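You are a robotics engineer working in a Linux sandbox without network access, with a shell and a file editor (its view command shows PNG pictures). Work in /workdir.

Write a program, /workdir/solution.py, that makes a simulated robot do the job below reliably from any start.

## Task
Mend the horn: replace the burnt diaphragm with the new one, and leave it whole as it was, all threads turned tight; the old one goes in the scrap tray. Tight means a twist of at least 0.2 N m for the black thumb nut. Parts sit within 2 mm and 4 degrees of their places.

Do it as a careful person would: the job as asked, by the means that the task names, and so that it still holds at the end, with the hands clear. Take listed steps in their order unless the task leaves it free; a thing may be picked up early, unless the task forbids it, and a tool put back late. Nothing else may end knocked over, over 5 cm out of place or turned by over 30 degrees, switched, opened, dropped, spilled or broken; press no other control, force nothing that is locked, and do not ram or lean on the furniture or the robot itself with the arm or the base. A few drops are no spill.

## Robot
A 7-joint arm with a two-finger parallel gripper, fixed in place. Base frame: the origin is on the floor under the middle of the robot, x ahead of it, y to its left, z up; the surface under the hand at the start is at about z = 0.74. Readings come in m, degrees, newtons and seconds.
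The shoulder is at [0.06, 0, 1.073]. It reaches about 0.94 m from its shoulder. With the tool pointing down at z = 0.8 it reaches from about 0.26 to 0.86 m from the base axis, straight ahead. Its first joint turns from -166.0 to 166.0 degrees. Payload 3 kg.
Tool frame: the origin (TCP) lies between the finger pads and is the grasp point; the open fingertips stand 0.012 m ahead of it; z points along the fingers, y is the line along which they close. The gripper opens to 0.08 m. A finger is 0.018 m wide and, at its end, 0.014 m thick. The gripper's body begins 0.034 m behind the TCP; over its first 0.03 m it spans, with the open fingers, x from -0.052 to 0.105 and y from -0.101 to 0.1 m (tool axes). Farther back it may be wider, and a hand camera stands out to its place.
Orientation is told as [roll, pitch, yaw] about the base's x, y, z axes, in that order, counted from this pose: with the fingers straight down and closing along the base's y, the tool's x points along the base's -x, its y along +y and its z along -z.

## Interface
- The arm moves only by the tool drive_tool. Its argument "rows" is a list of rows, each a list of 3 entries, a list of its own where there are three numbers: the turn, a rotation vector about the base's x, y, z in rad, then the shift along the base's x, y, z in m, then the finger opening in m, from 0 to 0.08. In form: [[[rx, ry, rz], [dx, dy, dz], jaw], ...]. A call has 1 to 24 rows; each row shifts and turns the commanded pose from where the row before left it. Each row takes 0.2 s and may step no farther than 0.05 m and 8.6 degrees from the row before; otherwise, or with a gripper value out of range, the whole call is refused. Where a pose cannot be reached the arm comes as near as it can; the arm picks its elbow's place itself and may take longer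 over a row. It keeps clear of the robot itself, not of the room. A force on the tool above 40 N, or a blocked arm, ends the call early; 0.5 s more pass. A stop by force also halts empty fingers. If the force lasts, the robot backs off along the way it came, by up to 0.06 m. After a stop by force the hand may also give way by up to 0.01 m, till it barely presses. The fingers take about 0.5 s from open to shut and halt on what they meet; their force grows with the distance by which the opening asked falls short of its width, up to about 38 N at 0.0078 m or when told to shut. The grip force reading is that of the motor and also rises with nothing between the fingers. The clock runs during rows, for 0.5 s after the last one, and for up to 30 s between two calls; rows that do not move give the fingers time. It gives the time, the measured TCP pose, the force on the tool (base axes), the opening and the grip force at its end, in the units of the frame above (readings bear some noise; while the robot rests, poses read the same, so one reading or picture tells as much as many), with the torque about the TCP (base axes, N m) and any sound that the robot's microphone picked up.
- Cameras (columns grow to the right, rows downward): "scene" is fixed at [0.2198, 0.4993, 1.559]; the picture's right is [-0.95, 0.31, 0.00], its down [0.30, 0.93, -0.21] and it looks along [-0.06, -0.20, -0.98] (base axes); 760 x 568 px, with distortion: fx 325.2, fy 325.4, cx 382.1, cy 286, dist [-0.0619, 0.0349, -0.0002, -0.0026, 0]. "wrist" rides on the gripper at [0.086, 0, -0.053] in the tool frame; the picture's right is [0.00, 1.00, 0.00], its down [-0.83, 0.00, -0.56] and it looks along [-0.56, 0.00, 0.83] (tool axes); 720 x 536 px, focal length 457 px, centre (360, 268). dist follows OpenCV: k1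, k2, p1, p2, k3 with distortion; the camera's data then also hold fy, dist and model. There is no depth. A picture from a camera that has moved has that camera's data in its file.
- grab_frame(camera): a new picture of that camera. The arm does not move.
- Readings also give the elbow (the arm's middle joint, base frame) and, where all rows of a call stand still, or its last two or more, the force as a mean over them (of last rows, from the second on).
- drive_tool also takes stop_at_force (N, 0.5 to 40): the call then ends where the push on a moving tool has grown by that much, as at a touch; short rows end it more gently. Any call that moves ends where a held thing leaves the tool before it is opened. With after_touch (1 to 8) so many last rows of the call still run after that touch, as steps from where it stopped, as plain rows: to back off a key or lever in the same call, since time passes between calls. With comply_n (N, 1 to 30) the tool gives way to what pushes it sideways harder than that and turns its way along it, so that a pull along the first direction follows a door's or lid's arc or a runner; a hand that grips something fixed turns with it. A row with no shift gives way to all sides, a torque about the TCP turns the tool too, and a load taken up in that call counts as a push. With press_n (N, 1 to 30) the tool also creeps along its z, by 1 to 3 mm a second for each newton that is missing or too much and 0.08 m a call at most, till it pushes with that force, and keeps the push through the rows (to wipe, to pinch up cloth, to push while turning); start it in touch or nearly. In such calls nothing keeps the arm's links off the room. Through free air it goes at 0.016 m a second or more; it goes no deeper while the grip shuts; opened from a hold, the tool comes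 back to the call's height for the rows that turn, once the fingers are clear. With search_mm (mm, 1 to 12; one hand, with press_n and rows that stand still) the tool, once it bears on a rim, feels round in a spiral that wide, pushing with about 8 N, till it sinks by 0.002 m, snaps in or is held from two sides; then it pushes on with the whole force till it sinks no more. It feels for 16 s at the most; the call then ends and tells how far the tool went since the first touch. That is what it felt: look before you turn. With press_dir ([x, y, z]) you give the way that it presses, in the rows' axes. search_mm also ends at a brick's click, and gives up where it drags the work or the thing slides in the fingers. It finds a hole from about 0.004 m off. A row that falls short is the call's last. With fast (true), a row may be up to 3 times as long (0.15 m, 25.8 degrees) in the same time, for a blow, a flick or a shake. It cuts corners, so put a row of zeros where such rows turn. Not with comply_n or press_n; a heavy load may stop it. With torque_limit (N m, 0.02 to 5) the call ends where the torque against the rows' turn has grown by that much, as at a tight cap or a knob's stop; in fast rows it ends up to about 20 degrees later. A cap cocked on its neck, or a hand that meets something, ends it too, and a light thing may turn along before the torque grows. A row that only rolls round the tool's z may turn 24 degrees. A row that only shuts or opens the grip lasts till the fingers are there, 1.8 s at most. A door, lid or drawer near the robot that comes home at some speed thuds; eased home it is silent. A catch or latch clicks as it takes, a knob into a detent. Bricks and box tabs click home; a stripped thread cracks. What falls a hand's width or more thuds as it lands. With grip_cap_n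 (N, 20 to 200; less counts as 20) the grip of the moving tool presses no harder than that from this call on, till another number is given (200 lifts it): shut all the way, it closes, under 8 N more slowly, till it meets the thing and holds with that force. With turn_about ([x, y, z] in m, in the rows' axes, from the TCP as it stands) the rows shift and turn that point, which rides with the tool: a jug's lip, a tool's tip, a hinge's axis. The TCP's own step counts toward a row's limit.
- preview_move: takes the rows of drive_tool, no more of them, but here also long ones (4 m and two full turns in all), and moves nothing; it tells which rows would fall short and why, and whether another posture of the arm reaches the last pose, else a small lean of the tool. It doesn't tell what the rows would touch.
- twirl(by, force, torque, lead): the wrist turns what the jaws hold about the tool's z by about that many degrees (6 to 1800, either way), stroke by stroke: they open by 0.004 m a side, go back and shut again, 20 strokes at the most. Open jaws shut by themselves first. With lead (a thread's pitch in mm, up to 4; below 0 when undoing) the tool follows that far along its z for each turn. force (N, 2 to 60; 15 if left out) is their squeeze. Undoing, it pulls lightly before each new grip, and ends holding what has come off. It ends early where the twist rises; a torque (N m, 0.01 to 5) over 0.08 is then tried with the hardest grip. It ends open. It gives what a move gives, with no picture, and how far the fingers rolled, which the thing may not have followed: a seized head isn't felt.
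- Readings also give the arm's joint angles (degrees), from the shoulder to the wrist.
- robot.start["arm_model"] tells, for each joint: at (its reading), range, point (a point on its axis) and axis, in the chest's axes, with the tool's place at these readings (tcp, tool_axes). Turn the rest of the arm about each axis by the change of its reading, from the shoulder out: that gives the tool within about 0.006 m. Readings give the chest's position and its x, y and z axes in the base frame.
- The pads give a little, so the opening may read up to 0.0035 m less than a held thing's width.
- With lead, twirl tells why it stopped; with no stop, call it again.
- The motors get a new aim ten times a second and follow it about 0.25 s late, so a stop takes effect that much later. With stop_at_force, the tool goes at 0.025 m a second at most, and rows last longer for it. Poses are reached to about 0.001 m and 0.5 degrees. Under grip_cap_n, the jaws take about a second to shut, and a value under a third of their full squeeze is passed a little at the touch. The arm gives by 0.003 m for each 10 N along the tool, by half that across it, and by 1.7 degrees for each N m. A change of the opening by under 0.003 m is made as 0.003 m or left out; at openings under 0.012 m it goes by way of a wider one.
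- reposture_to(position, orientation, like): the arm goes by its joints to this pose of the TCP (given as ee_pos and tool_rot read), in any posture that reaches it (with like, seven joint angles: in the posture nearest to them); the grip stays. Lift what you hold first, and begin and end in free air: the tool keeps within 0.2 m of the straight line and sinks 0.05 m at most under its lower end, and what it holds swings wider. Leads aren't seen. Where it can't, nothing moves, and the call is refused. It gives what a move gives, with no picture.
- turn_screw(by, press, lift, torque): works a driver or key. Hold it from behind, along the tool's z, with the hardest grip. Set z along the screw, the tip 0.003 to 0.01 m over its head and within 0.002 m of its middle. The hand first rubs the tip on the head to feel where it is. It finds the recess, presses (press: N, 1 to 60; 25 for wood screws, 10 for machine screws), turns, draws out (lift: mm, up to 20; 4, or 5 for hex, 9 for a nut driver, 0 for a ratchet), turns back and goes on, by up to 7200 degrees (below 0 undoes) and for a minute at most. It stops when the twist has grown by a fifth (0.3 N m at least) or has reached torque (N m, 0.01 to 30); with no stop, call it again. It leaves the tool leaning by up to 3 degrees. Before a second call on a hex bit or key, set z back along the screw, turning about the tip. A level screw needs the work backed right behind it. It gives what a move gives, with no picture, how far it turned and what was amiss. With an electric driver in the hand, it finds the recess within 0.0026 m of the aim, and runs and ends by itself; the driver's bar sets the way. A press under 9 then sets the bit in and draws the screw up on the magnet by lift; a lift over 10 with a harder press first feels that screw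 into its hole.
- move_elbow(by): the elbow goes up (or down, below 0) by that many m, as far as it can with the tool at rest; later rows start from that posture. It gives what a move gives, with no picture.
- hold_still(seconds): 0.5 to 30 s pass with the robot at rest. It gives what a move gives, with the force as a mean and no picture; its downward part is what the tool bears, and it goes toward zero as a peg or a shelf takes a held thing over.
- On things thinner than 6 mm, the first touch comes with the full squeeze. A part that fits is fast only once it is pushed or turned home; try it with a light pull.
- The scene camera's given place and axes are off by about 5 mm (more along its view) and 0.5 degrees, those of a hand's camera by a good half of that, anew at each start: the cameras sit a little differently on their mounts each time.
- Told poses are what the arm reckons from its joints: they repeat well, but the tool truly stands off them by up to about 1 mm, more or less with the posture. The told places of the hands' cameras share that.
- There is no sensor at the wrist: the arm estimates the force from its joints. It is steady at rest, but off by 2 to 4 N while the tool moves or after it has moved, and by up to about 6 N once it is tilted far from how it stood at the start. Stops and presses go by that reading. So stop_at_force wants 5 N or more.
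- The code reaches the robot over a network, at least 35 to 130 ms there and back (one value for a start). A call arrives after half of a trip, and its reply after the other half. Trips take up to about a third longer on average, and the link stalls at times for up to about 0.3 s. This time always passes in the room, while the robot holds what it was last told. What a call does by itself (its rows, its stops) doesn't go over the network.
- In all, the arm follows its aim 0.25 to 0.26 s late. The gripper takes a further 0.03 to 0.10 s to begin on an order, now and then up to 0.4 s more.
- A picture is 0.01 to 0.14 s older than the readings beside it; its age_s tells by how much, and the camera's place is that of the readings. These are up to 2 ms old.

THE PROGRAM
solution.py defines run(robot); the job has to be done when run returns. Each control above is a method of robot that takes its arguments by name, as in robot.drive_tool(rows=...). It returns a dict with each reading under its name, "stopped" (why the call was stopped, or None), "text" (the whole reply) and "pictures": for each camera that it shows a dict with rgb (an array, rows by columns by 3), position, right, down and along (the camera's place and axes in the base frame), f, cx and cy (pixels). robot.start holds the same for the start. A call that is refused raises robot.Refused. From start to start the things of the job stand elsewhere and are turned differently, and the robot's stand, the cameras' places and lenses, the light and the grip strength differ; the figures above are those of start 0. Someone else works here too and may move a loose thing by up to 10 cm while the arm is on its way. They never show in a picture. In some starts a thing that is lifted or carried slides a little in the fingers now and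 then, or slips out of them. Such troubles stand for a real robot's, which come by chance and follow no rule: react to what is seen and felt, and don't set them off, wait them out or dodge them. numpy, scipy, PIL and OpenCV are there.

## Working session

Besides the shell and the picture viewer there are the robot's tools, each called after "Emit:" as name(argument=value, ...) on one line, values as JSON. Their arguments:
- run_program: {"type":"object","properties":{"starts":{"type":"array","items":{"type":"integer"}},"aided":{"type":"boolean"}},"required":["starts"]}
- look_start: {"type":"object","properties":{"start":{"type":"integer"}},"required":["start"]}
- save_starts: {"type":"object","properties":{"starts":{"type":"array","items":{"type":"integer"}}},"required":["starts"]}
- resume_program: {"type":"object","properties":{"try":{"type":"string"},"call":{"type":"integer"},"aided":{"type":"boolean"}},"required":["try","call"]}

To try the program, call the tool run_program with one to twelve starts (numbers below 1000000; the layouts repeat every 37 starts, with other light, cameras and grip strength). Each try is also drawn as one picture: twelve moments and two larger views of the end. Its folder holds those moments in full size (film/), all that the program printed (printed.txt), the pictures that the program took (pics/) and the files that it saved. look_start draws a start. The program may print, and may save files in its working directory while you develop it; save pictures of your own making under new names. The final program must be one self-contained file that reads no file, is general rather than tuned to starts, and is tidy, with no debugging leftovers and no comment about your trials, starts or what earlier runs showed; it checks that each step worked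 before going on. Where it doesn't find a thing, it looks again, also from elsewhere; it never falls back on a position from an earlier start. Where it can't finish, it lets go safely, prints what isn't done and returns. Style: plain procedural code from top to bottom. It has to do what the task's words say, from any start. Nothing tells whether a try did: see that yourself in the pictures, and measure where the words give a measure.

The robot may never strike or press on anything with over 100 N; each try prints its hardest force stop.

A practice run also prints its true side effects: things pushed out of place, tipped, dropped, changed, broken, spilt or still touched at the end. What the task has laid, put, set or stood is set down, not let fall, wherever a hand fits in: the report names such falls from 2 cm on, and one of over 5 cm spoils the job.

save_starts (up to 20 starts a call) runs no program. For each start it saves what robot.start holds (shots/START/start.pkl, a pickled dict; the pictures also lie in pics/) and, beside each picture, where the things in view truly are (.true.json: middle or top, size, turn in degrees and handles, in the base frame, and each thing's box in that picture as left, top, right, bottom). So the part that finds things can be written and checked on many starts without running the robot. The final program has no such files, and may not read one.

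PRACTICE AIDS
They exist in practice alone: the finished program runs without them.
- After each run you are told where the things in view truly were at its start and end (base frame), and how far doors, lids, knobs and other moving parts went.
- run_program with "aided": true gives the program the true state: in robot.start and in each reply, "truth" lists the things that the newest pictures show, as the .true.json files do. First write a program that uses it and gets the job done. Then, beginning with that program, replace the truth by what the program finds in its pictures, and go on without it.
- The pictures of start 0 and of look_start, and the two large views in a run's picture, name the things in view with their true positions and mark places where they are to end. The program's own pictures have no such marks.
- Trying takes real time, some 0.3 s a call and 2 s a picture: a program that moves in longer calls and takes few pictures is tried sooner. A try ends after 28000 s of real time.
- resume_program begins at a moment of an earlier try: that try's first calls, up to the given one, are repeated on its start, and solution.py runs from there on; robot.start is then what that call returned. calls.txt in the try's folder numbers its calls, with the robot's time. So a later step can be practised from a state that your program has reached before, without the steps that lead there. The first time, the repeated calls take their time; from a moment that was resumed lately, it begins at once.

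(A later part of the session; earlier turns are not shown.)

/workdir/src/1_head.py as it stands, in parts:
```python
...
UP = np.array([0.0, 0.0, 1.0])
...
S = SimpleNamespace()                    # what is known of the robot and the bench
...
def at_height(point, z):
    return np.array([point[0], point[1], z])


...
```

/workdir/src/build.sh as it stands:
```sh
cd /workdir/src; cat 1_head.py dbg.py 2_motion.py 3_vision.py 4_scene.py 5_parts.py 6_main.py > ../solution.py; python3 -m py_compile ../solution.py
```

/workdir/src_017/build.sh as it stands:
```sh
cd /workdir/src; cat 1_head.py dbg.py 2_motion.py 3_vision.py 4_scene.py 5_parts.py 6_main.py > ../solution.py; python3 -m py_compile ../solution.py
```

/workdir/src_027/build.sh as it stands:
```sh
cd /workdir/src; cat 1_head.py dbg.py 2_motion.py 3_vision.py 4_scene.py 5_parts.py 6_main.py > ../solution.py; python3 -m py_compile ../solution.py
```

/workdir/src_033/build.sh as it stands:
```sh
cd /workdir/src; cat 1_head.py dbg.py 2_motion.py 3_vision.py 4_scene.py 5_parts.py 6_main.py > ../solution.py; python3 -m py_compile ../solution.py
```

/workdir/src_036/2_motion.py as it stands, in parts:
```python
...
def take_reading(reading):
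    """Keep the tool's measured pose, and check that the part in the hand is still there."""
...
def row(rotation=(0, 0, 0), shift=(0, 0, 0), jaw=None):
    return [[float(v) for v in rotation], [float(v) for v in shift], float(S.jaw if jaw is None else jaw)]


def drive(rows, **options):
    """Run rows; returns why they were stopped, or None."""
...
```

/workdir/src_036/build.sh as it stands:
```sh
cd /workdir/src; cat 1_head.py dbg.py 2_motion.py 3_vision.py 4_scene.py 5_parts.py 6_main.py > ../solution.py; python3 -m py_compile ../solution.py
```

```bash
cd /workdir; sed -n 331,640p src/5_parts.py; cat src/6_main.py; cat src/dbg.py
```

```text
    part.mounted = False


def held_pitch():
    """The hand's pitch at which the part in it is upright."""
    return np.arctan2(S.held_rot[0, 2], -S.held_rot[2, 2])


def pose_to_put(point, yaw, tilt=0.0):
    """The tool's position and lean, at this yaw, with which the part in it rests on point, tilted so."""
    lean = swing(tool_axes(yaw, NO_LEAN) @ S.held_rot[:, 2], turn(pitched(yaw, tilt)) @ UP)
    axes = tool_axes(yaw, lean)
    return resting(S.held, point, axes @ S.held_rot) - axes @ S.held_pos, lean


def ways_down(spots):
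    """Options for the hand to set its part down; the more upright the part, the cheaper."""
    best = held_pitch()
    pitches = [best] if abs(best) < 20 * DEG else [p for p in [best, *PITCHES[::2]] if p * best > 0]
    for cost, point in spots:
        for yaw in bearing(point) + SIDES:
            for pitch in pitches:
                axes = tool_axes(yaw, pitched(yaw, pitch))
                pos = resting(S.held, point, axes @ S.held_rot) - axes @ S.held_pos
                pos[2] = max(pos[2], point[2] + finger_depth(pitch))
                yield (cost + 3 * abs(pitch - best) + 0.03 * abs(yaw - bearing(point)) + 0.03 * abs(yaw - S.yaw),
                       point, pos, yaw, pitch)


def carry_over(point, yaw, tilt=0.0):
    """Bring the part in the hand over a place; returns a picture from there."""
    pos, lean = pose_to_put(point, yaw, tilt)
    travel(pos + 0.05 * UP, yaw, lean)
    raise_elbow()
    return wrist_view()


def set_down(spots):
    """Set the part in the hand down at one of these places, as upright as the hand can."""
    part = S.held
    way = plan_hand(part, part.width + 0.01, ways_down(spots))
    if way is None:
        raise Trouble(f"the hand has no room to set the {part.name} down")
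    tilt = way.pitch - held_pitch()
    note(" set down", part.name, way.floor, (way.yaw - bearing(way.floor)) / DEG, way.pitch / DEG, tilt / DEG, way.cost)
    S.failed.append(way)
    doubt = 0.007 if see_held(carry_over(way.floor, way.yaw, tilt)) else 0.013
    pos, lean = pose_to_put(way.floor, way.yaw, tilt)
    line_up(pos + 0.03 * UP, way.yaw, lean)
    touched = feel_to(pos - 0.014 * UP)
    note("  touch", touched, (S.pos - pos) * 1e3)
    if not touched or S.pos[2] > max(pos[2], way.pos[2]) + doubt:
        S.spoilt.append(way.floor)
        raise Trouble(f"the {part.name} did not come to rest on its place")
    S.failed.pop()
    let_go()
    part.pos, part.spot = resting(part, way.floor, part.rot), way.floor
    part.lost = part.lost or not see_part(part, wrist_view())


def parked(part):
    """Whether a part stands upright on the bench and out of the way; one that is lost is looked for first."""
    if part.lost:
        search_part(part)
    if part.mounted or S.held is part or not upright(part) or part.pos[2] > S.bench + 0.003 or in_tray(part.pos):
        return False
    return part is S.cover or apart(part.pos, S.cover.spot) > S.cover.radius + part.radius + 0.005


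def park(part):
    """Stand a part upright on a free place of the bench; one that has tumbled takes more than one grip."""
    if parked(part):
        return
    for _ in range(6):
        if S.held is not part:
            pick_up(part)
        set_down(free_spots(part))
        if part.lost:
            search_part(part)
        if upright(part):
            return
    raise Trouble(f"the {part.name} does not stay upright")


def lift_cover():
    """Stand the cover on the bench; if something was in its way, put it back and clear its place first."""
    if S.held is S.cover:
        mount(S.cover)
        for part in loose_parts(S.cover):
            part.lost = not see_part(part, look_at(part.pos, 0.3, bearing(part.pos)))
    for part in sorted(S.nuts + [S.new], key=lambda part: part is not S.held) + [S.cover]:
        park(part)


def scrap(part):
    """Lay a part in the scrap tray, unless it is there, and see that it lies inside."""
    if part.lost:
        search_part(part)
    if part.mounted or S.held is part or not in_tray(foot_of(part), 0.01):
        find_tray()
        if S.held is not part:
            pick_up(part)
        if abs(held_pitch()) > 25 * DEG:
            park(part)
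            pick_up(part)
        set_down([(0.0, S.tray_pos + TRAY_FLOOR * UP)])
    view = find_tray()
    seen_at = sightings(part, view, S.tray_pos, 0.09)
    part.lost = not any(merit > 0.5 and in_tray(place, 0.01) for merit, place in seen_at)
    if part.lost:
        raise Trouble(f"the {part.name} is not in the tray")


def take_upright(part):
    """Have a part in the hand with its axis along the tool's, by a second grip if need be."""
    for _ in range(4):
        if S.held is not part:
            pick_up(part)
        if -S.held_rot[2, 2] > np.cos(3 * DEG):
            return
        S.spoilt.append(S.pos)
        park(part)
    raise Trouble(f"the {part.name} cannot be gripped from straight above")


def slide_home(pos, slack):
    """Lower the part in the hand to pos, feeling for the way in if it bears on a rim."""
    feel_to(pos - 0.005 * UP)
    note("  first touch", (S.pos - pos) * 1e3)
    if S.pos[2] > pos[2] + slack:
        drive([row()] * 24, press_n=8, search_mm=4)
        note("searched", (S.pos - pos) * 1e3)
    if S.pos[2] > pos[2] + slack:
        raise Trouble(f"the {S.held.name} does not go on")
    if S.pos[2] < pos[2] - 0.003:
        raise Misfit(f"the {S.held.name} went past its place")


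def mount(part):
    """Put the new diaphragm on its boss, or the cover over the studs."""
    if part.mounted:
        return
    take_upright(part)

    def yaw_to_fit():
        seat, horn_yaw = seat_of(part), azimuth(S.horn_rot[:, 0])
        if part is not S.cover:
            return bearing(seat) + wrap(horn_yaw - bearing(seat), 60 * DEG)
        side = wrap(horn_yaw - azimuth((DOWN @ S.held_rot)[:, 0]) - bearing(seat) - 45 * DEG)
        return bearing(seat) + 45 * DEG + (side if abs(side) < 130 * DEG else wrap(side, 120 * DEG))

    check_fit(carry_over(seat_of(part) + 0.012 * UP, yaw_to_fit()))
    yaw = S.yaw + wrap(yaw_to_fit() - S.yaw, 60 * DEG)
    pos, lean = pose_to_put(seat_of(part), yaw)
    line_up(pos + (STUD_TOP - PLATE + 0.003 if part is S.cover else 0.011) * UP, yaw, lean)
    slide_home(pos, 0.002)
    let_go()
    view = wrist_view()
    found = fit([view], part.shape, seat_of(part), np.eye(3), [0.002, 0.002, 0.002, 2 * DEG, 2 * DEG, 0])
    note("mounted", part.name, found.score, (found.pos - seat_of(part)) * 1e3, found.rot[:, 2] / DEG)
    if found.score < 0.4 or np.linalg.norm(found.pos - seat_of(part)) > 0.002 or found.rot[2, 2] < np.cos(2.5 * DEG):
        part.lost = True
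        raise Trouble(f"the {part.name} does not sit on its place")
    part.mounted = True
    see_horn(view)


# ---------------------------------------------------------------- threads

def wind(way, lean, angle=180, jaw=0.0, step=22.5):
    """Rows that roll the tool about its own axis; way 1 undoes and -1 does up."""
    return [row(-tool_axes(0, lean)[:, 2] * way * step * DEG, jaw=jaw)] * round(angle / step)


def stroke(way, lean, rise, new_grip=True):
    """Turn the nut half a turn, after taking a new grip that much higher."""
    rows = [row(shift=rise * UP)]
    if new_grip:
        rows += [row(jaw=0.036)] + wind(-way, lean, jaw=0.036) + [row(jaw=0.029), row(jaw=0.0)]
    stopped = drive(rows + wind(way, lean) + [row(jaw=0.0)])
    if stopped or not 0.021 < S.width < 0.028:
        raise Trouble(f"the nut could not be turned: {stopped}")


def comes_along():
    """Pull on the nut, farther each time, until it follows or its thread clearly holds it back."""
    before, pulled = S.pos[2], 0.0
    for pull in (0.003, 0.0015, 0.0015, 0.0015, 0.0015):
        drive([row(shift=pull * UP), row()])
        pulled += pull
        note("  pull", (S.pos[2] - before) * 1e3)
        if S.pos[2] > before + 0.002:
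            return True
        if S.reading["contact_force"][2] < -6:
            break
    drive([row(shift=-pulled * UP)])
    return False


def nut_height(nut, view):
    """How far over its seat the picture shows a nut on its stud."""
    fits = [fit([view], NUT, seat_of(nut) + z * UP, np.eye(3), [0.0003, 0.0003, 0.002, 0, 0, 0], reach=5)
            for z in (0, 0.003, 0.006)]
    found = max(fits, key=lambda f: f.score)
    note("  nut height", found.score, (found.pos - seat_of(nut)) * 1e3)
    return found.pos[2] - seat_of(nut)[2] if found.score > 0.35 else 0.0


def grip_on_stud(nut, side):
    """Grip a nut that is on its stud; returns the tool's lean."""
    pos = seat_of(nut) + nut.grip * UP
    yaw, lean = bearing(pos) + side * DEG, lean_to_reach(pos)
    travel(pos + 0.05 * UP, yaw, lean, nut.opening)
    raise_elbow()
    view = wrist_view()
    see_horn(view)
    nut.pos = seat_of(nut) + max(nut_height(nut, view), 0) * UP
    try:
        close_on(nut, nut.pos + nut.grip * UP, yaw, lean, 0.017)
    except Trouble:
        nut.mounted, nut.lost = False, True
        raise
    return lean


def on_stud(nut):
    """Whether a nut is on its stud; one that is lost is looked for first."""
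    if nut.lost:
        search_part(nut)
        nut.mounted = upright(nut) and np.linalg.norm((nut.pos - seat_of(nut)) * [1, 1, 0.3]) < 0.004
    return nut.mounted


def take_off(nut):
    """Undo a nut and park it."""
    if on_stud(nut):
        lean = grip_on_stud(nut, -45)
        for count in range(2 * HALF_TURNS):
            stroke(1, lean, THREAD_PITCH / 2 * (0 < count <= HALF_TURNS), count > 0)
            if comes_along():
                break
        else:
            raise Trouble("a nut does not come off its thread")
        note("off after", count + 1)
        nut.mounted = False
        hold(nut, S.pos + nut.grip * S.axes[:, 2], S.axes @ DOWN)
        if feel_to(S.pos + 0.012 * UP, 15):
            raise Trouble("a nut catches on its stud")
    park(nut)


def start_thread(nut):
    """Set a nut on its stud and turn it until the thread holds it; returns the tool's lean."""
    take_upright(nut)
    top = seat_of(nut) + (STUD_TOP - COVER_TOP) * UP
    yaw, lean = bearing(top) + 135 * DEG, lean_to_reach(top + nut.grip * UP)
    travel(top + (nut.grip + 0.04) * UP, yaw, lean)
    raise_elbow()
    check_fit(wrist_view())
    pos = seat_of(nut) + (STUD_TOP - COVER_TOP) * UP - tool_axes(yaw, lean) @ S.held_pos
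    line_up(pos + 0.004 * UP, yaw, lean)
    for count in range(5):
        slide_home(pos - 0.003 * UP, 0.0015)
        stroke(-1, lean, -THREAD_PUSH, count > 0)
        if not comes_along():
            S.held, nut.mounted = None, True
            return lean
    raise Trouble("a nut does not take its thread")


def leave_nut(nut):
    """Open the fingers and rise clear of a nut that stays on its stud."""
    set_jaw(nut.opening)
    move(S.pos + 0.05 * UP)


def put_on(nut):
    """Screw a nut down until its twist has been felt twice, then turn it as hard as the fingers can."""
    if not on_stud(nut):
        lean = start_thread(nut)
        for count in range(HALF_TURNS - 4):
            stroke(-1, lean, THREAD_PUSH * (count == 0) - THREAD_PITCH / 2)
        leave_nut(nut)
    felt = 0
    for _ in range(7):
        grip_on_stud(nut, 135)
        reading = take_reading(S.robot.twirl(by=720, lead=THREAD_PITCH * 1000, force=20, torque=TIGHT))
        note("twirl", reading.get("fingers rolled"), reading)
        leave_nut(nut)
        felt += "torque asked" in (reading["stopped"] or "")
        if felt == 2:
            break
    if not felt:
        take_off(nut)
        raise Trouble("a nut did not get tight")
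    lean = grip_on_stud(nut, 45)
    for _ in range(6):
        drive(wind(-1, lean, 6, step=2) + [row()] * 2)
        note("  tighten", S.reading["ft_torque"][2])
    leave_nut(nut)
    if nut_height(nut, wrist_view()) > 0.002:
        raise Trouble("a nut is not all the way down")


# ---------------------------------------------------------------- the job

def survey():
    """Find the horn, the bare bench, the tray and the new diaphragm."""
    set_jaw(0.0)
    find_horn()
    close_views = calibrate()
    wide_views = [overview(bearing(S.horn_pos) + side * DEG) for side in (-22, 2, 26)]
    if not any(see_tray(view) for view in wide_views[::-1]):
        find_tray()
    map_bench(wide_views + close_views)
    search_part(S.new, chain([(view, S.horn_pos, 0.45) for view in wide_views], search_views(S.new)))
    S.tall = S.tall[apart(S.tall, S.new.pos) > S.new.radius + 0.005]   # its pale dome is no leaflet
    S.cover.spot = free_spots(S.cover)[0][1]
    note("survey", S.tray_pos, S.new.pos, S.cover.spot)


def back_off():
    """After a step went wrong: free the fingers of anything fixed, and rise."""
    if S.held is None and S.jaw == 0.0 and S.width > 0.005:
        set_jaw(min(S.width + 0.01, 0.08))
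    drive(path_to(at_height(S.pos, max(S.pos[2], S.bench + TRAVEL)), S.yaw, S.lean, 0.03) + [row()])
    raise_elbow()
    if abs(S.reading["joint angles"][2]) > 45:
        yaw = S.reading["joint angles"][0]
        pos = at_height(SHOULDER + 0.55 * heading(yaw * DEG), S.bench + 0.4)
        drive(path_to(at_height(S.pos, pos[2]), S.yaw, S.lean, 0.03) + [row()])
        drive(path_to(pos, yaw * DEG, NO_LEAN, 0.03) + [row()])
        take_reading(S.robot.reposture_to(position=list(pos), orientation=[0, 0, yaw], like=[yaw, 0, 0, 110, 0, 70, 0]))


def begin_afresh():
    """Set down the part in the hand, to be gripped anew, and look at the horn with the hand empty."""
    part = S.held
    park(part)
    part.lost = True
    see_horn(look_at(S.horn_pos + COVER_TOP * UP, 0.2, bearing(S.horn_pos)))


def attempt(step, *arguments):
    """Do a step, beginning it anew when something goes wrong; every third time at least with a new grip."""
    misfit = False
    for failures in range(9):
        try:
            if failures:
                back_off()
            if S.held is not None and (misfit or failures % 3 == 2):
                begin_afresh()
            return step(*arguments)
        except (Trouble, S.robot.Refused) as trouble:
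            misfit = isinstance(trouble, Misfit)
            print(f"Setback: {trouble}.")
            note(" TROUBLE", trouble)
    raise Trouble("a step keeps failing")


def withdraw():
    """Set down whatever is in the hand and take the hand away."""
    back_off()
    if S.held is not None:
        park(S.held)
    move(at_height(S.pos, max(S.pos[2], S.bench + 0.3)))


def run(robot):
    """Do the job step by step; if a step cannot be done, tell what is left and take the hand away."""
    vars(S).update(robot=robot, held=None, camera=np.zeros(6), bench=0.74, jaw=0.08, tray_pos=None,
                   failed=[], spoilt=[])     # ways of the hand and places on the bench that did not work
    S.nuts = [new_part("thumb nut", NUT + COLLAR, 0.026, 0.0106, 0.015, 0.04, (x, y, COVER_TOP)) for x, y in STUDS]
    S.cover = new_part("cover", COVER, 0.017, 0.033, 0.037, 0.04, (0, 0, PLATE))
    S.old = new_part("burnt diaphragm", RING + DOME, 0.058, 0.006, 0.014, 0.076, (0, 0, PLATE))
    S.new = new_part("new diaphragm", RING + DOME, 0.058, 0.006, 0.014, 0.076, (0, 0, PLATE))
    S.new.mounted, S.new.lost = False, True
    S.parts = S.nuts + [S.cover, S.old, S.new]
    take_reading(robot.start)
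    hook(robot)

    steps = [("look the bench over", survey)]
    steps += [(f"undo nut {i + 1}", take_off, nut) for i, nut in enumerate(S.nuts)]
    steps += [("lift the cover off", lift_cover), ("scrap the burnt diaphragm", scrap, S.old),
              ("seat the new diaphragm", mount, S.new), ("put the cover back", mount, S.cover)]
    steps += [(f"tighten nut {i + 1}", put_on, nut) for i, nut in enumerate(S.nuts)]
    steps += [("see that the burnt diaphragm is still in the tray", scrap, S.old)]
    try:
        while steps:
            note("==", steps[0][0], S.reading["time"])
            attempt(*steps[0][1:])
            steps.pop(0)
        print("The horn is mended.")
    except (Trouble, robot.Refused):
        print("Not done: " + "; ".join(step[0] for step in steps) + ".")
    try:
        attempt(withdraw)
    except (Trouble, robot.Refused):
        print("The hand could not be taken clear.")
import pickle,os
LOG=open('log.txt','w')
def note(*a):
    out=[]
    for v in a:
        if isinstance(v,dict) and 'ee_pos' in v:
            snd=[l for l in v['text'].split('\n') if 'sound' in l or 'heard' in l]
            out.append('t%.1f p%s r%s F%s T%s w%.4f g%.0f J%s %s %s'%(v['time'],v['ee_pos'],v['tool_rot'],v['contact_force'],v['ft_torque'],v['gripper_width'],v['finger_force'],[int(j) for j in v['joint angles']],v['stopped'] or '',snd or ''))
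        elif isinstance(v,np.ndarray): out.append(str(np.round(v,4).tolist()))
        elif isinstance(v,float): out.append('%.4g'%v)
        else: out.append(str(v))
    line=' '.join(out); LOG.write(line+'\n'); LOG.flush()
    if line.startswith('=='): dump_state()
D=SimpleNamespace(calls=0,dumps=0,truth=[],fault=None)
def pack():
    d={k:v for k,v in vars(S).items() if k not in ('robot','reading','nuts','cover','old','new','parts','held')}
    return dict(S=d,parts=[dict(vars(p)) for p in S.parts],held=None if S.held is None else [p is S.held for p in S.parts].index(True))
def unpack(st):
    vars(S).update(st['S'])
    for p,q in zip(S.parts,st['parts']): vars(p).update({k:v for k,v in q.items() if k in ('pos','rot','spot','mounted','lost','strokes')})
    S.held=None if st['held'] is None else S.parts[st['held']]
def dump_state():
    pickle.dump(pack(),open('state_%d.pkl'%D.calls,'wb')); LOG.write(' state call %d\n'%D.calls)
def hook(robot):
    grab=robot.grab_frame; cnt=[0]; PICS=[]
    def g(camera):
        r=grab(camera=camera); cnt[0]+=1; D.calls+=1
        note("    PIC",cnt[0],'held',S.held and S.held.name)
        T=[t for t in r.get('truth',[]) if 'centre' in t and t['name'] in ('horn driver','driver cover','black thumb nut','diaphragm','burnt diaphragm','scrap tray')]
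        D.truth=T
        if T: note('      truth',' '.join('%s%s y%d t%d;'%(t['name'].split()[-1 if 'horn' not in t['name'] and 'burnt' not in t['name'] else 0][:4],t['centre'],t['yaw'],t['tilt']) for t in T))
        PICS.append(dict(ee=(S.reading['ee_pos'],S.reading['tool_rot']),cam=S.camera,width=S.width,held=S.held and (S.held.name,S.held_pos,S.held_rot),truth=T,horn=(getattr(S,'horn_pos',None),getattr(S,'horn_rot',None)),mounted=[p.mounted for p in S.parts],pos=[p.pos for p in S.parts],rot=[p.rot for p in S.parts],bench=S.bench,tray=(S.tray_pos,getattr(S,'tray_yaw',0))))
        pickle.dump(PICS,open('pics.pkl','wb'))
        return r
    def counted(k):
        def f(**kw):
            if k=='drive_tool' and D.fault: kw=D.fault(kw)
            r=getattr(robot,k)(**kw); D.calls+=1; return r
        return f
    class W:
        def __getattr__(s,k): return g if k=='grab_frame' else counted(k) if k in ('drive_tool','twirl','move_elbow','reposture_to','hold_still','preview_move') else getattr(robot,k)
    S.robot=W()
```

```bash
cd /workdir; cat dev/t30.py; cat dev/base.py; ls runs | tail -30; ls dev
```

```text
exec(open('/workdir/dev/base.py').read())
R={'diaphragm':[],'burnt diaphragm':[]}; crops={k:[] for k in R}
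for f in sorted(glob.glob('/workdir/runs/0[23]*/pics.pkl')):
    d=f.split('/')[-2]; PP=pickle.load(open(f,'rb')); used=0
    if 'rot' not in PP[0] or not PP[-1]['truth']: continue
    for n,P in enumerate(PP,1):
        T=[t for t in P['truth'] if t['name'] in R]
        if not T or P['horn'][0] is None or n<9 or (n%3 and all(t['tilt']<20 for t in T)) or used>22: continue
        try: v=runpic(d,n)
        except Exception as e: break
        used+=1
        for t in T:
            c=np.array(t['centre']); 
            if 10<t['tilt']<170: continue
            pts=c+np.vstack([rim(r,0.002,12) for r in (0.004,0.009,0.014)]); px=project(v,pts); rp=project(v,c+rim(0.024,0.003))
            if sample(v.clear,px).min()==0 or sample(v.clear,rp).mean()<0.8: continue
            a,b=sample(v.log,px),sample(v.log,rp)
            if np.percentile(b[:,0]-b[:,1],30)<0.2: continue
            val=np.percentile(a[:,1],80)-np.median(b[:,0]); R[t['name']].append((val,t['tilt']))
            u=project(v,c).astype(int); s=int(np.ptp(rp,axis=0).max()*0.7); im=v.rgb[max(u[1]-s,0):u[1]+s,max(u[0]-s,0):u[0]+s,::-1]
            im=cv2.resize(im,(100,100)).copy(); cv2.putText(im,'%.2f'%val,(0,12),0,.4,(0,255,255)); crops[t['name']].append((val,t['tilt'],im))
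ims=[]
for k,A in R.items():
    A=np.array(A)
    for up in (1,0):
        B=A[(A[:,1]<90)==up,0]; print(k,'up' if up else 'down',len(B),np.percentile(B,[0,1,5,50,95,99,100]) if len(B) else '')
        C=sorted([c for c in crops[k] if (c[1]<90)==up],key=lambda c:c[0]); C=[c[2] for c in (C[:6]+C[-6:])][:12]; ims+=C+[np.zeros((100,100,3),'u1')]*(12-len(C))
tile(ims,12,'a.png')
exec(open('/workdir/dev/common.py').read())
for _f in ('2_motion','4_scene','5_parts'): exec(open(f'/workdir/src/{_f}.py').read())
def note(*a): pass
def init():
    vars(S).update(held=None, bench=0.74, tray_pos=None, failed=[], spoilt=[])
    S.nuts = [new_part("thumb nut", NUT + COLLAR, 0.026, 0.0106, 0.015, 0.04, (x, y, COVER_TOP)) for x, y in STUDS]
    S.cover = new_part("cover", COVER, 0.017, 0.033, 0.037, 0.04, (0, 0, PLATE))
    S.old = new_part("burnt diaphragm", RING + DOME, 0.058, 0.006, 0.014, 0.076, (0, 0, PLATE))
    S.new = new_part("new diaphragm", RING + DOME, 0.058, 0.006, 0.014, 0.076, (0, 0, PLATE))
    S.new.mounted = False
    S.parts = S.nuts + [S.cover, S.old, S.new]
def runpic(d,n):
    """n-th picture (1-based, as in log) of a run, with S restored"""
    PP=pickle.load(open(f'/workdir/runs/{d}/pics.pkl','rb')); P=PP[n-1]
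    F=sorted(glob.glob(f'/workdir/runs/{d}/pics/*wrist.png'),key=lambda f:int(f.split('/')[-1].split('_')[0]))
    F=F[-len(PP):]
    init(); v=wview(F[n-1],P['width'],P['cam'],P.get('ee')); S.bench=P['bench']; S.horn_pos,S.horn_rot=P['horn']
    for p,m,q in zip(S.parts,P['mounted'],P['pos']): p.mounted=m; p.pos=q
    for p,r in zip(S.parts,P.get('rot',[])): p.rot=r
    if 'tray' in P: S.tray_pos,S.tray_yaw=P['tray']
    if P['held']:
        S.held=[p for p in S.parts if p.name==P['held'][0]][0]; S.held_pos,S.held_rot=P['held'][1:]
    v.truth=P['truth']; return v
032_start218
033_start219
033_start220
033_start221
033_start222
033_start223
033_start224
034_start219
035_start224
036_start225
036_start226
036_start227
036_start228
036_start229
036_start230
036_start231
036_start232
036_start233
036_start234
036_start235
036_start236
037_start227
037_start229
037_start230
037_start234
038_start227
039_start227
040_start227
041_start227
042_start227
__pycache__
base.py
common.py
e1.py
e2.py
e3.py
e4.py
e5.py
e6.py
e7.py
ed.py
eng.py
final_solution.py
g1.py
g2.py
key.py
lint.py
mont.py
moves.py
peek.py
pl.py
show.py
t1.py
t10.py
t11.py
t12.py
t13.py
t14.py
t15.py
t16.py
t17.py
t18.py
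t19.py
t2.py
t20.py
t21.py
t22.py
t23.py
t24.py
t25.py
t26.png
t26.py
t27.py
t28.py
t29.py
t3.py
t30.py
t4.py
t5.py
t6.py
t7.py
t8.py
t9.py
x1.py
x10.py
x2.py
x3.py
x4.py
x5.py
x6.py
x7.py
x8.py
x9.py
```

```bash
cd /workdir; sh src/build.sh; python3 dev/lint.py solution.py | tail -5; wc -l solution.py
```

```text
no doc note 10
hook unused {'__getattr__', 's'}
hook undefined {'W'}
no doc hook 18
S stored never read []
1617 solution.py
```

Emit:
run_program(starts=[237,238,239,240,241,242])

```text
start 237: the program ran to its end; ended at 1272 s after 650 calls; force stops 0; side effects: none; picture: runs/043_start237/film.png
truly, at the start (base frame, m): horn driver middle [0.59, 0.536, 0.801], turned -1.0 degrees; diaphragm middle [0.753, 0.473, 0.749], turned 18.0 degrees; driver cover middle [0.59, 0.536, 0.854], turned -1.0 degrees; black thumb nut middle [0.591, 0.582, 0.862], turned -1.0 degrees; black thumb nut middle [0.549, 0.514, 0.862], turned -1.0 degrees; black thumb nut middle [0.629, 0.512, 0.862], turned -1.0 degrees; scrap tray top [0.38, 0.55, 0.744], turned 0.0 degrees; scrap tray middle [0.38, 0.55, 0.752], turned 0.0 degrees
truly, at the end (base frame, m): horn driver middle [0.59, 0.536, 0.801], turned -1.0 degrees; driver cover middle [0.59, 0.536, 0.854], turned -1.0 degrees; black thumb nut middle [0.59, 0.582, 0.862], turned 140.0 degrees; black thumb nut middle [0.55, 0.514, 0.862], turned -165.0 degrees; black thumb nut middle [0.629, 0.513, 0.862], turned -142.0 degrees; burnt diaphragm middle [0.381, 0.552, 0.753], turned 154.0 degrees; scrap tray top [0.38, 0.55, 0.744], turned 0.0 degrees; scrap tray middle [0.38, 0.55, 0.752], turned 0.0 degrees; blue plug middle [0.124, 0.538, 0.747], turned 0.0 degrees; blue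 lead middle [0.1, 0.414, 0.743]; horn driver leaflet middle [0.475, 0.771, 0.873], turned -1.0 degrees; blue plug middle [0.076, 0.538, 0.747], turned 0.0 degrees; test speaker middle [0.1, 0.685, 0.786], turned 0.0 degrees
The horn is mended.

start 238: the program ran to its end; ended at 1348 s after 638 calls; force stops 0; side effects: none; picture: runs/043_start238/film.png
truly, at the start (base frame, m): horn driver middle [0.469, 0.507, 0.801], turned 6.0 degrees; diaphragm middle [0.314, 0.323, 0.749], turned -169.0 degrees; driver cover middle [0.469, 0.507, 0.854], turned 6.0 degrees; black thumb nut middle [0.464, 0.553, 0.862], turned 6.0 degrees; black thumb nut middle [0.432, 0.48, 0.862], turned 6.0 degrees; black thumb nut middle [0.511, 0.489, 0.862], turned 6.0 degrees; scrap tray top [0.23, 0.5, 0.744], turned 0.0 degrees
truly, at the end (base frame, m): horn driver middle [0.47, 0.509, 0.801], turned 7.0 degrees; driver cover middle [0.47, 0.51, 0.854], turned 6.0 degrees; black thumb nut middle [0.465, 0.555, 0.862], turned 165.0 degrees; black thumb nut middle [0.433, 0.482, 0.862], turned -59.0 degrees; black thumb nut middle [0.512, 0.491, 0.862], turned -13.0 degrees; burnt diaphragm middle [0.23, 0.502, 0.753], turned 17.0 degrees; scrap tray top [0.23, 0.5, 0.744], turned 0.0 degrees; scrap tray middle [0.23, 0.5, 0.752], turned 0.0 degrees; blue plug middle [-0.026, 0.488, 0.747], turned 0.0 degrees; blue lead middle [-0.05, 0.364, 0.743]; blue plug middle [-0.074, 0.488, 0.747], turned 0.0 degrees; horn driver leaflet middle [0.314, 0.754, 0.873], turned 0.0 degrees; test speaker middle [-0.05, 0.635, 0.786], turned 0.0 degrees
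The horn is mended.

start 239: the program ran to its end; ended at 1289 s after 633 calls; force stops 1, the hardest at 40 N; side effects: none; picture: runs/043_start239/film.png
truly, at the start (base frame, m): horn driver middle [0.5, 0.477, 0.801], turned -10.0 degrees; diaphragm middle [0.483, 0.299, 0.749], turned -37.0 degrees; driver cover middle [0.5, 0.477, 0.854], turned -10.0 degrees; black thumb nut middle [0.508, 0.523, 0.862], turned -10.0 degrees; black thumb nut middle [0.456, 0.461, 0.862], turned -10.0 degrees; black thumb nut middle [0.535, 0.448, 0.862], turned -10.0 degrees; scrap tray top [0.23, 0.5, 0.744], turned 0.0 degrees; blue plug middle [-0.026, 0.489, 0.747], turned 0.0 degrees; blue lead middle [-0.05, 0.364, 0.743]; scrap tray middle [0.23, 0.5, 0.752], turned 0.0 degrees; blue plug middle [-0.074, 0.489, 0.747], turned 0.0 degrees; test speaker middle [-0.05, 0.635, 0.786], turned 0.0 degrees; yellow plug middle [-0.156, 0.489, 0.747], turned 0.0 degrees
truly, at the end (base frame, m): horn driver middle [0.504, 0.476, 0.801], turned -12.0 degrees; driver cover middle [0.504, 0.476, 0.854], turned -12.0 degrees; black thumb nut middle [0.513, 0.521, 0.862], turned -160.0 degrees; black thumb nut middle [0.46, 0.462, 0.862], turned 141.0 degrees; black thumb nut middle [0.538, 0.445, 0.862], turned -168.0 degrees; burnt diaphragm middle [0.228, 0.5, 0.753], turned 22.0 degrees; scrap tray top [0.23, 0.5, 0.744], turned 0.0 degrees; scrap tray middle [0.23, 0.5, 0.752], turned 0.0 degrees; blue plug middle [-0.026, 0.489, 0.747], turned 0.0 degrees; blue lead middle [-0.05, 0.364, 0.743]; blue plug middle [-0.074, 0.489, 0.747], turned 0.0 degrees; horn driver leaflet middle [0.3, 0.76, 0.873], turned -2.0 degrees; test speaker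 middle [-0.05, 0.635, 0.786], turned 0.0 degrees
The horn is mended.

start 240: the program ran to its end; ended at 1279 s after 579 calls; force stops 0; side effects: none; picture: runs/043_start240/film.png
truly, at the start (base frame, m): horn driver middle [0.486, 0.398, 0.801], turned 16.0 degrees; diaphragm middle [0.678, 0.347, 0.749], turned 49.0 degrees; driver cover middle [0.486, 0.398, 0.854], turned 16.0 degrees; black thumb nut middle [0.474, 0.442, 0.862], turned 16.0 degrees; black thumb nut middle [0.455, 0.365, 0.862], turned 16.0 degrees; black thumb nut middle [0.531, 0.387, 0.862], turned 16.0 degrees; scrap tray top [0.23, 0.55, 0.744], turned 0.0 degrees
truly, at the end (base frame, m): horn driver middle [0.485, 0.399, 0.801], turned 17.0 degrees; driver cover middle [0.485, 0.399, 0.854], turned 16.0 degrees; black thumb nut middle [0.472, 0.443, 0.862], turned -124.0 degrees; black thumb nut middle [0.454, 0.365, 0.862], turned 163.0 degrees; black thumb nut middle [0.53, 0.388, 0.862], turned 159.0 degrees; burnt diaphragm middle [0.231, 0.553, 0.753], turned 157.0 degrees; scrap tray top [0.23, 0.55, 0.744], turned 0.0 degrees; scrap tray middle [0.23, 0.55, 0.752], turned 0.0 degrees; blue plug middle [-0.026, 0.539, 0.747], turned 0.0 degrees; blue lead middle [-0.05, 0.414, 0.743]; blue plug middle [-0.074, 0.539, 0.747], turned 0.0 degrees; test speaker middle [-0.05, 0.685, 0.786], turned 0.0 degrees
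The horn is mended.

start 241: the program ran to its end; ended at 1402 s after 663 calls; force stops 0; side effects: none; picture: runs/043_start241/film.png
truly, at the start (base frame, m): horn driver middle [0.402, 0.59, 0.801], turned -16.0 degrees; diaphragm middle [0.493, 0.4, 0.749], turned -112.0 degrees; driver cover middle [0.402, 0.59, 0.854], turned -16.0 degrees; black thumb nut middle [0.415, 0.634, 0.862], turned -16.0 degrees; black thumb nut middle [0.357, 0.579, 0.862], turned -16.0 degrees; black thumb nut middle [0.433, 0.557, 0.862], turned -16.0 degrees; scrap tray top [0.18, 0.6, 0.744], turned 0.0 degrees
truly, at the end (base frame, m): horn driver middle [0.4, 0.589, 0.801], turned -16.0 degrees; driver cover middle [0.401, 0.589, 0.854], turned -16.0 degrees; black thumb nut middle [0.413, 0.633, 0.862], turned 124.0 degrees; black thumb nut middle [0.356, 0.578, 0.862], turned -170.0 degrees; black thumb nut middle [0.432, 0.556, 0.862], turned -172.0 degrees; burnt diaphragm middle [0.179, 0.6, 0.753], turned -17.0 degrees; scrap tray top [0.18, 0.6, 0.744], turned 0.0 degrees; scrap tray middle [0.18, 0.6, 0.752], turned 0.0 degrees; blue plug middle [-0.076, 0.589, 0.747], turned 0.0 degrees; blue lead middle [-0.1, 0.464, 0.743]; blue plug middle [-0.124, 0.589, 0.747], turned 0.0 degrees; horn driver leaflet middle [0.287, 0.866, 0.873], turned 11.0 degrees; test speaker middle [-0.1, 0.735, 0.786], turned 0.0 degrees
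The horn is mended.

start 242: the program ran to its end; ended at 1301 s after 645 calls; force stops 1, the hardest at 40 N; side effects: none; picture: runs/043_start242/film.png
truly, at the start (base frame, m): horn driver middle [0.557, 0.575, 0.801], turned 22.0 degrees; diaphragm middle [0.556, 0.396, 0.749], turned 42.0 degrees; driver cover middle [0.557, 0.575, 0.854], turned 22.0 degrees; black thumb nut middle [0.54, 0.617, 0.862], turned 22.0 degrees; black thumb nut middle [0.529, 0.538, 0.862], turned 22.0 degrees; black thumb nut middle [0.603, 0.569, 0.862], turned 22.0 degrees; scrap tray top [0.33, 0.6, 0.744], turned 0.0 degrees
truly, at the end (base frame, m): horn driver middle [0.561, 0.573, 0.801], turned 21.0 degrees; driver cover middle [0.561, 0.574, 0.854], turned 21.0 degrees; black thumb nut middle [0.545, 0.616, 0.862], turned 169.0 degrees; black thumb nut middle [0.532, 0.538, 0.862], turned -154.0 degrees; black thumb nut middle [0.607, 0.566, 0.862], turned -163.0 degrees; burnt diaphragm middle [0.33, 0.602, 0.753], turned 159.0 degrees; scrap tray top [0.33, 0.6, 0.744], turned 0.0 degrees; scrap tray middle [0.33, 0.6, 0.752], turned 0.0 degrees; blue plug middle [0.074, 0.588, 0.747], turned 0.0 degrees; horn driver leaflet middle [0.447, 0.808, 0.873], turned 0.0 degrees; blue lead middle [0.05, 0.464, 0.743]; blue plug middle [0.026, 0.588, 0.747], turned 0.0 degrees; test speaker middle [0.05, 0.735, 0.786], turned 0.0 degrees
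The horn is mended.
```

```bash
cd /workdir; for s in 237 238 239 240 241 242; do echo "== $s"; grep -E "off after|TROUBLE|force|Force" runs/043_start$s/log.txt | grep -v stop_at_force | cut -c1-220; grep -c pull runs/043_start$s/log.txt; grep pull runs/043_start$s/log.txt | awk '{printf "%s ", $2}' | cut -c1-900; echo; done
```

```text
== 237
off after 13
off after 13
off after 13
92
0 0 0 0 0 0 0 0 0 0.2 0.1 0.1 0 0.1 0 0 0.2 0.2 0.1 0.1 0.1 0.1 0.1 0 0 0 0 0.1 0.1 0.1 0 0 0 3 0 0 0 0 0 0.2 0.2 0 0 0 0 0 0 0 0 0.1 0.1 0 0 0.1 0.1 0.1 0.1 0.1 0.1 2.6 0 0 0 0 0 0 0 0 0.1 0 0 0.1 0.1 0.1 0 0 0 0 0 0 0 0.3 0.3 2.6 0 0 0.1 0 0 0.1 0 0 

== 238
off after 13
off after 13
off after 12
74
0 0 0 0 0 0 0 0 0 0 0 0 0 0 0 0 0 0 0.1 0.2 0 0 0 0 0.1 1.8 4.1 0 0 0 0 0 0 0 0.1 -0.1 -0.1 0 0 0 0 0 0 0 0 0 0 2.7 0 0 0 0 0 0 0 0 0 0 0 0 0 0 0 0 0 0 2 4.3 0 0 0 0.1 0 0 

== 239
off after 13
off after 13
off after 13
72
0 0 0 0 0 0 0 0 0.1 0 0 0.1 0.1 0 0 0 0 0 0 0 0 -0.1 3 0 0 0 0 0 0 0.1 0 0.1 0.1 0.1 0 0.1 0.1 0.2 0 0 0.1 0 3.1 0 0 0 0 0 0 0 0 0 0.1 0.2 0 0 0 0 0 0.1 0.1 0.1 0 0 2.5 0 0.1 0.1 0 0 0 0 

== 240
off after 13
off after 13
off after 13
70
0 0 0 0 0 0 0 0 0 0.1 0 0 0 0 0.1 0.1 0 0.1 0.1 0 0 0 0 0.1 0.1 0.1 3.1 0 0 0 0 0 0 0 0 0 -0.1 0 0 0 0.1 0.1 0.1 2.7 0 0 0.1 0 0 0 0 0 0 0 0 0.1 0 0 0 0.1 0 0.1 0.1 0.1 3 0 0 0 0 0 

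== 241
off after 13
off after 13
off after 13
81
0 0 0 0 0 0 0 0.1 0.1 0 0 0 0.1 0.1 0.1 0 0 0 0 0 0 0 0 2.7 0 0 0 0 0 0.1 0.1 0 0 0 0.1 0.1 0 0 0.1 0.1 0 0 0 0 0 1.6 3.9 0 0 0 0.1 0 0 0 0 0 0 0 0 0.1 0 0.1 0 0 0 0 0 0 0 0 0 0 2.2 0 0 0 0 0.1 0 0 0 

== 242
off after 13
off after 13
off after 13
99
0 0 0 0 0 0 0 0 0 0.1 0.1 0 0 0 0 0 0 0 0 0 0 0 0 0 0 0 2.8 0 0 0 0 0 0 0 0 0.1 0.1 0.1 0 0 0.1 0.1 0 0 0 0 0 0 0.3 0.3 0 0 1.7 4 0 0.1 0 0 0 0 0.1 0.1 0.1 0.1 0 0.1 0 0 0 0 0 0 0 0 0 0 0 -0.3 -0.3 -0.2 0 0 0.1 0 -0.1 0 0.2 0 0 2.5 0 0 0 0.1 0 0 0 0 0.1 
```

```bash
cd /workdir; for s in 239 242; do echo "== $s"; grep -n -i -E "above 40|40 N|blocked|too (high|much)|exceed" runs/043_start$s/log.txt runs/043_start$s/calls.txt | cut -c1-300 | head; grep -o -E "J\[[^]]*\] .+" runs/043_start$s/log.txt | sed 's/J\[[^]]*\] //' | sed 's/[0-9.]\+/N/g' | sort | uniq -c | sort -rn | cut -c1-200; done
```

```text
== 239
runs/043_start239/log.txt:256:   drive 18 {'stop_at_force': 6} t323.2 p[0.6754, 0.4449, 0.7561] r[-0.4, 0.0, 155.9] F[0.6, -1.8, -0.2] T[0.21, 0.16, -0.02] w0.0246 g43 J[26, 64, 13, 65, -15, 51, -113] stopped in row 14: the force on the tool passed its limit at 40 N (the readings are from after the 
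    560  
     10 stopped in row N: the force on the tool changed by as much as was asked; the commanded pose now lies on the row's line, as far along as the tool got 
      6 the twist at the wrist rose to the torque asked for 
      2 stopped in row N: it sank and bears again, or is held from two sides; the commanded pose is now the measured one 
      1 stopped in row N: the force on the tool passed its limit at N N (the readings are from after the stop); the commanded pose is now the measured one 
== 242
runs/043_start242/log.txt:400:   drive 18 {'stop_at_force': 6} t489.8 p[0.2303, 0.4898, 0.7563] r[0.0, -0.5, 120.9] F[0.8, 0.9, -0.4] T[-0.06, 0.07, 0.12] w0.0245 g43 J[65, 30, 4, 131, -5, 17, -46] stopped in row 14: the force on the tool passed its limit at 40 N (the readings are from after the sto
    574  
     10 stopped in row N: the force on the tool changed by as much as was asked; the commanded pose now lies on the row's line, as far along as the tool got 
      6 the twist at the wrist rose to the torque asked for 
      1 stopped in row N: the force on the tool passed its limit at N N (the readings are from after the stop); the commanded pose is now the measured one 
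```

```bash
cd /workdir; cat src/exp.sh; cat dev/x10.py; cat dev/x4.py; sed -n 250,258p runs/043_start239/log.txt | cut -c1-260; grep -n "32[0-9]\.[0-9]" runs/043_start239/calls.txt | cut -c1-200 | head; sed -n 395,402p runs/043_start242/log.txt | cut -c1-260;  grep -n -E "4(8|9)[0-9]\.[0-9]" runs/043_start242/calls.txt | cut -c1-200 | head -12
```

```text
cd /workdir/src; python3 - "$1" <<'P'
import sys
s=''.join(open(f).read() for f in '1_head.py dbg.py 2_motion.py 3_vision.py 4_scene.py 5_parts.py 6_main.py'.split())
s=s.replace('    hook(robot)\n','    hook(robot)\n    if experiment(): return\n')
open('../solution.py','w').write(s+'\n\n'+open('/workdir/dev/'+sys.argv[1]).read())
P
python3 -m py_compile ../solution.py
def experiment():
    unpack(pickle.load(open('/workdir/runs/033_start224/state_210.pkl','rb'))); S.jaw=0.0; take_reading(S.robot.start)
    back_off(); note('after',S.reading); overview(bearing(S.horn_pos))
    return True
def experiment():
    rng=np.random.default_rng(int(abs(S.pos.sum()*1e4+S.robot.start['pictures']['wrist']['rgb'].sum()))); D.left=5; D.last=None
    def fault(kw):
        rows=kw['rows']
        if S.held is None or len(kw)>1 or len(rows)<4 or D.left<=0 or abs(held_pitch())>40*DEG: return kw
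        if any(r[2]>0 for r in rows) or sum(np.linalg.norm(r[1]) for r in rows)<0.04: return kw
        if rng.random()>(0.16 if S.held in S.nuts else 0.25): return kw
        k=rng.integers(1,len(rows)-1); D.left-=1
        rows=[list(r) for r in rows[:min(k+2,22)]]
        for r in rows[k:]: r[2]=S.held.width+0.012
        note(' FAULT',S.held.name,k,len(kw['rows']))
        return dict(rows=rows+[row(jaw=S.held.width+0.012),row(jaw=0.0)])
    D.fault=fault
    return False
   drive 3 {} t313.9 p[0.675, 0.4447, 0.8707] r[0.1, 0.2, 156.0] F[0.0, -1.2, -1.5] T[0.23, -0.01, -0.15] w0.0246 g43 J[26, 52, 14, 68, -13, 60, -113]  
   drive 17 {'stop_at_force': 9} t317.9 p[0.675, 0.4447, 0.8063] r[0.1, 0.2, 156.0] F[-0.7, -1.2, -0.4] T[0.09, -0.13, -0.21] w0.0246 g43 J[26, 58, 14, 67, -15, 55, -113]  
    PIC 16 held thumb nut
  held thumb nut 0.5834 71 [0.1891, 0.0019, 15.0605] [-0.2598, -0.2154, -57.2948] 0.0004884
   drive 2 {} t318.9 p[0.6757, 0.4448, 0.7854] r[-0.3, -0.5, 155.4] F[-0.6, -1.3, -1.0] T[0.17, 0.06, -0.03] w0.0246 g42 J[26, 61, 14, 66, -14, 53, -113]  
   drive 2 {} t320.0 p[0.6755, 0.4449, 0.7856] r[-0.4, 0.0, 156.0] F[-1.5, -1.3, -0.8] T[0.22, -0.04, 0.04] w0.0246 g43 J[26, 61, 14, 67, -15, 53, -113]  
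   drive 18 {'stop_at_force': 6} t323.2 p[0.6754, 0.4449, 0.7561] r[-0.4, 0.0, 155.9] F[0.6, -1.8, -0.2] T[0.21, 0.16, -0.02] w0.0246 g43 J[26, 64, 13, 65, -15, 51, -113] stopped in row 14: the force on the tool passed its limit at 40 N (the readings are from 
  touch True [-0.0308, 0.2263, 0.5389]
   drive 2 {} t324.4 p[0.6754, 0.4449, 0.7561] r[-0.4, 0.0, 155.9] F[0.5, -1.4, -0.4] T[0.2, 0.13, -0.03] w0.0363 g0 J[26, 64, 13, 65, -15, 51, -113]  
173:173 320.0 s drive_tool
174:174 323.2 s drive_tool
175:175 324.4 s drive_tool
176:176 325.6 s drive_tool
177:177 325.6 s grab_frame
178:178 327.0 s drive_tool
    PIC 19 held thumb nut
  held thumb nut 0.6446 72 [-1.6979, -0.0676, 15.181] [-0.7482, 0.4077, -57.2894] -0.002662
   drive 2 {} t484.6 p[0.2301, 0.4902, 0.7858] r[0.6, -0.9, 120.9] F[0.3, 0.2, 0.8] T[-0.03, 0.07, 0.2] w0.0245 g43 J[64, 26, 5, 132, -3, 21, -47]  
   drive 2 {} t485.6 p[0.2309, 0.489, 0.7859] r[0.6, -0.9, 120.9] F[0.4, 0.4, 0.3] T[-0.05, 0.07, 0.2] w0.0245 g42 J[64, 26, 5, 132, -3, 21, -48]  
   drive 2 {} t486.6 p[0.2304, 0.4899, 0.786] r[0.0, -0.5, 121.0] F[-0.3, -0.3, 0.3] T[0.07, -0.02, 0.1] w0.0245 g43 J[65, 26, 4, 132, -4, 21, -46]  
   drive 18 {'stop_at_force': 6} t489.8 p[0.2303, 0.4898, 0.7563] r[0.0, -0.5, 120.9] F[0.8, 0.9, -0.4] T[-0.06, 0.07, 0.12] w0.0245 g43 J[65, 30, 4, 131, -5, 17, -46] stopped in row 14: the force on the tool passed its limit at 40 N (the readings are from aft
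  touch True [-0.3457, 0.0935, 0.4424]
   drive 2 {} t491.0 p[0.2304, 0.4899, 0.7563] r[0.0, -0.5, 120.9] F[0.9, 0.9, -0.3] T[-0.05, 0.07, 0.11] w0.0355 g0 J[65, 30, 4, 131, -5, 17, -46]  
258:258 483.5 s drive_tool
259:259 483.6 s grab_frame
260:260 484.6 s drive_tool
261:261 485.6 s drive_tool
262:262 486.6 s drive_tool
263:263 489.8 s drive_tool
264:264 491.0 s drive_tool
265:265 492.2 s drive_tool
266:266 492.3 s grab_frame
267:267 494.1 s drive_tool
268:268 497.1 s drive_tool
269:269 498.1 s drive_tool
```

```bash
cd /workdir; grep -H "passed its limit" runs/0[2-4]*/log.txt | cut -c1-190 | sed 's/stopped in.*//' | head -40
```

```text
runs/031_start208/log.txt:   drive 10 {'stop_at_force': 6} t165.4 p[0.2074, 0.5281, 0.7562] r[0.0, -0.1, 84.4] F[1.7, -0.9, 0.8] T[0.03, 0.13, 0.04] w0.0244 g50 J[61, 34, 10, 124, -16, 22, 1
runs/031_start209/log.txt:   drive 10 {'stop_at_force': 6} t395.4 p[0.1128, 0.5514, 0.7556] r[0.0, -0.1, 154.9] F[0.5, 0.1, -0.7] T[-0.02, 0.01, 0.18] w0.0250 g49 J[70, 35, 12, 123, -18, 23,
runs/031_start211/log.txt:   drive 10 {'stop_at_force': 6} t167.4 p[0.3112, 0.4249, 0.7556] r[0.0, -0.7, 99.6] F[-0.9, -0.7, 2.4] T[0.05, -0.16, 0.12] w0.0246 g42 J[39, 30, 15, 135, -25, 16,
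runs/032_start215/log.txt:   drive 3 {} t526.0 p[0.6513, 0.4289, 0.7778] r[0.2, -0.1, 46.1] F[-0.7, 0.9, 1.5] T[-0.1, -0.21, 0.1] w0.0166 g51 J[42, 55, -8, 78, 9, 47, -15] 
runs/037_start229/log.txt:   drive 3 {} t407.8 p[0.4452, 0.5352, 0.8696] r[0.3, 0.0, 104.4] F[2.4, 2.8, 0.5] T[-0.27, 0.18, -0.08] w0.0163 g46 J[38, 34, 17, 101, -13, 45, -41] 
runs/043_start239/log.txt:   drive 18 {'stop_at_force': 6} t323.2 p[0.6754, 0.4449, 0.7561] r[-0.4, 0.0, 155.9] F[0.6, -1.8, -0.2] T[0.21, 0.16, -0.02] w0.0246 g43 J[26, 64, 13, 65, -15, 51,
runs/043_start242/log.txt:   drive 18 {'stop_at_force': 6} t489.8 p[0.2303, 0.4898, 0.7563] r[0.0, -0.5, 120.9] F[0.8, 0.9, -0.4] T[-0.06, 0.07, 0.12] w0.0245 g43 J[65, 30, 4, 131, -5, 17, -
```

```bash
cd /workdir; cat > dev/x11.py <<'E'
def experiment():
    S.jaw=0.0; take_reading(S.robot.start); p0=S.pos.copy(); rng=np.random.default_rng(1)
    for step in (0.0025,0.0016,0.001):
        out=[]
        for k in range(14):
            n=min(int(0.044/step)+1,24) if k==0 and step==0.0025 else int(0.02/step)
            r=S.robot.drive_tool(rows=[row(shift=-step*UP)]*n,stop_at_force=6); take_reading(r)
            out.append('%s%.1f/%.0f'%('!' if 'passed its limit' in (r['stopped'] or '') else '' if r['stopped'] else '?',(S.pos[2]-0.755)*1e3,r['contact_force'][2]))
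            drive([row(shift=at_height(p0,0.7635+0.0025*rng.random())-S.pos),row()])
        print(step,' '.join(out))
    return True
E
sh src/exp.sh x11.py
```

```text
(no output)
```

Emit:
resume_program(try="043_start239", call=173)

```text
start 239: the program ran to its end; ended at 463 s after 84 calls; force stops 1, the hardest at 40 N; side effects: hd nut1 is still touched; picture: runs/044_start239/film.png
truly, at the start (base frame, m): horn driver middle [0.5, 0.477, 0.801], turned -10.0 degrees; diaphragm middle [0.483, 0.299, 0.749], turned -37.0 degrees; driver cover middle [0.5, 0.477, 0.854], turned -10.0 degrees; black thumb nut middle [0.508, 0.523, 0.862], turned -10.0 degrees; black thumb nut middle [0.456, 0.461, 0.862], turned -10.0 degrees; black thumb nut middle [0.535, 0.448, 0.862], turned -10.0 degrees; scrap tray top [0.23, 0.5, 0.744], turned 0.0 degrees; blue plug middle [-0.026, 0.489, 0.747], turned 0.0 degrees; blue lead middle [-0.05, 0.364, 0.743]; scrap tray middle [0.23, 0.5, 0.752], turned 0.0 degrees; blue plug middle [-0.074, 0.489, 0.747], turned 0.0 degrees; test speaker middle [-0.05, 0.635, 0.786], turned 0.0 degrees; yellow plug middle [-0.156, 0.489, 0.747], turned 0.0 degrees
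truly, at the end (base frame, m): horn driver middle [0.499, 0.477, 0.801], turned -10.0 degrees; diaphragm middle [0.483, 0.299, 0.749], turned -37.0 degrees; driver cover middle [0.499, 0.477, 0.854], turned -10.0 degrees; black thumb nut middle [0.336, 0.381, 0.748], turned 100.0 degrees; black thumb nut middle [0.676, 0.444, 0.758], turned 141.0 degrees; black thumb nut middle [0.534, 0.448, 0.862], turned -10.0 degrees; scrap tray top [0.23, 0.5, 0.744], turned 0.0 degrees; scrap tray middle [0.23, 0.5, 0.752], turned 0.0 degrees
0.0025 1.0/1 0.9/1 0.9/2 1.2/1 1.2/1 1.1/0 1.1/-0 1.1/0 1.0/-0 1.2/1 !1.3/-0 1.1/-0 1.2/1 1.0/0
0.0016 1.1/1 1.0/1 1.1/0 1.0/-1 1.2/-1 1.0/-1 1.2/-1 1.0/0 1.1/1 1.1/0 1.2/0 1.1/0 1.2/-1 1.1/-0
0.001 1.0/1 1.2/-1 1.1/0 1.3/1 1.2/1 1.2/-0 1.1/-2 1.3/1 1.1/0 1.2/1 1.1/1 1.2/1 1.0/1 1.1/1
```

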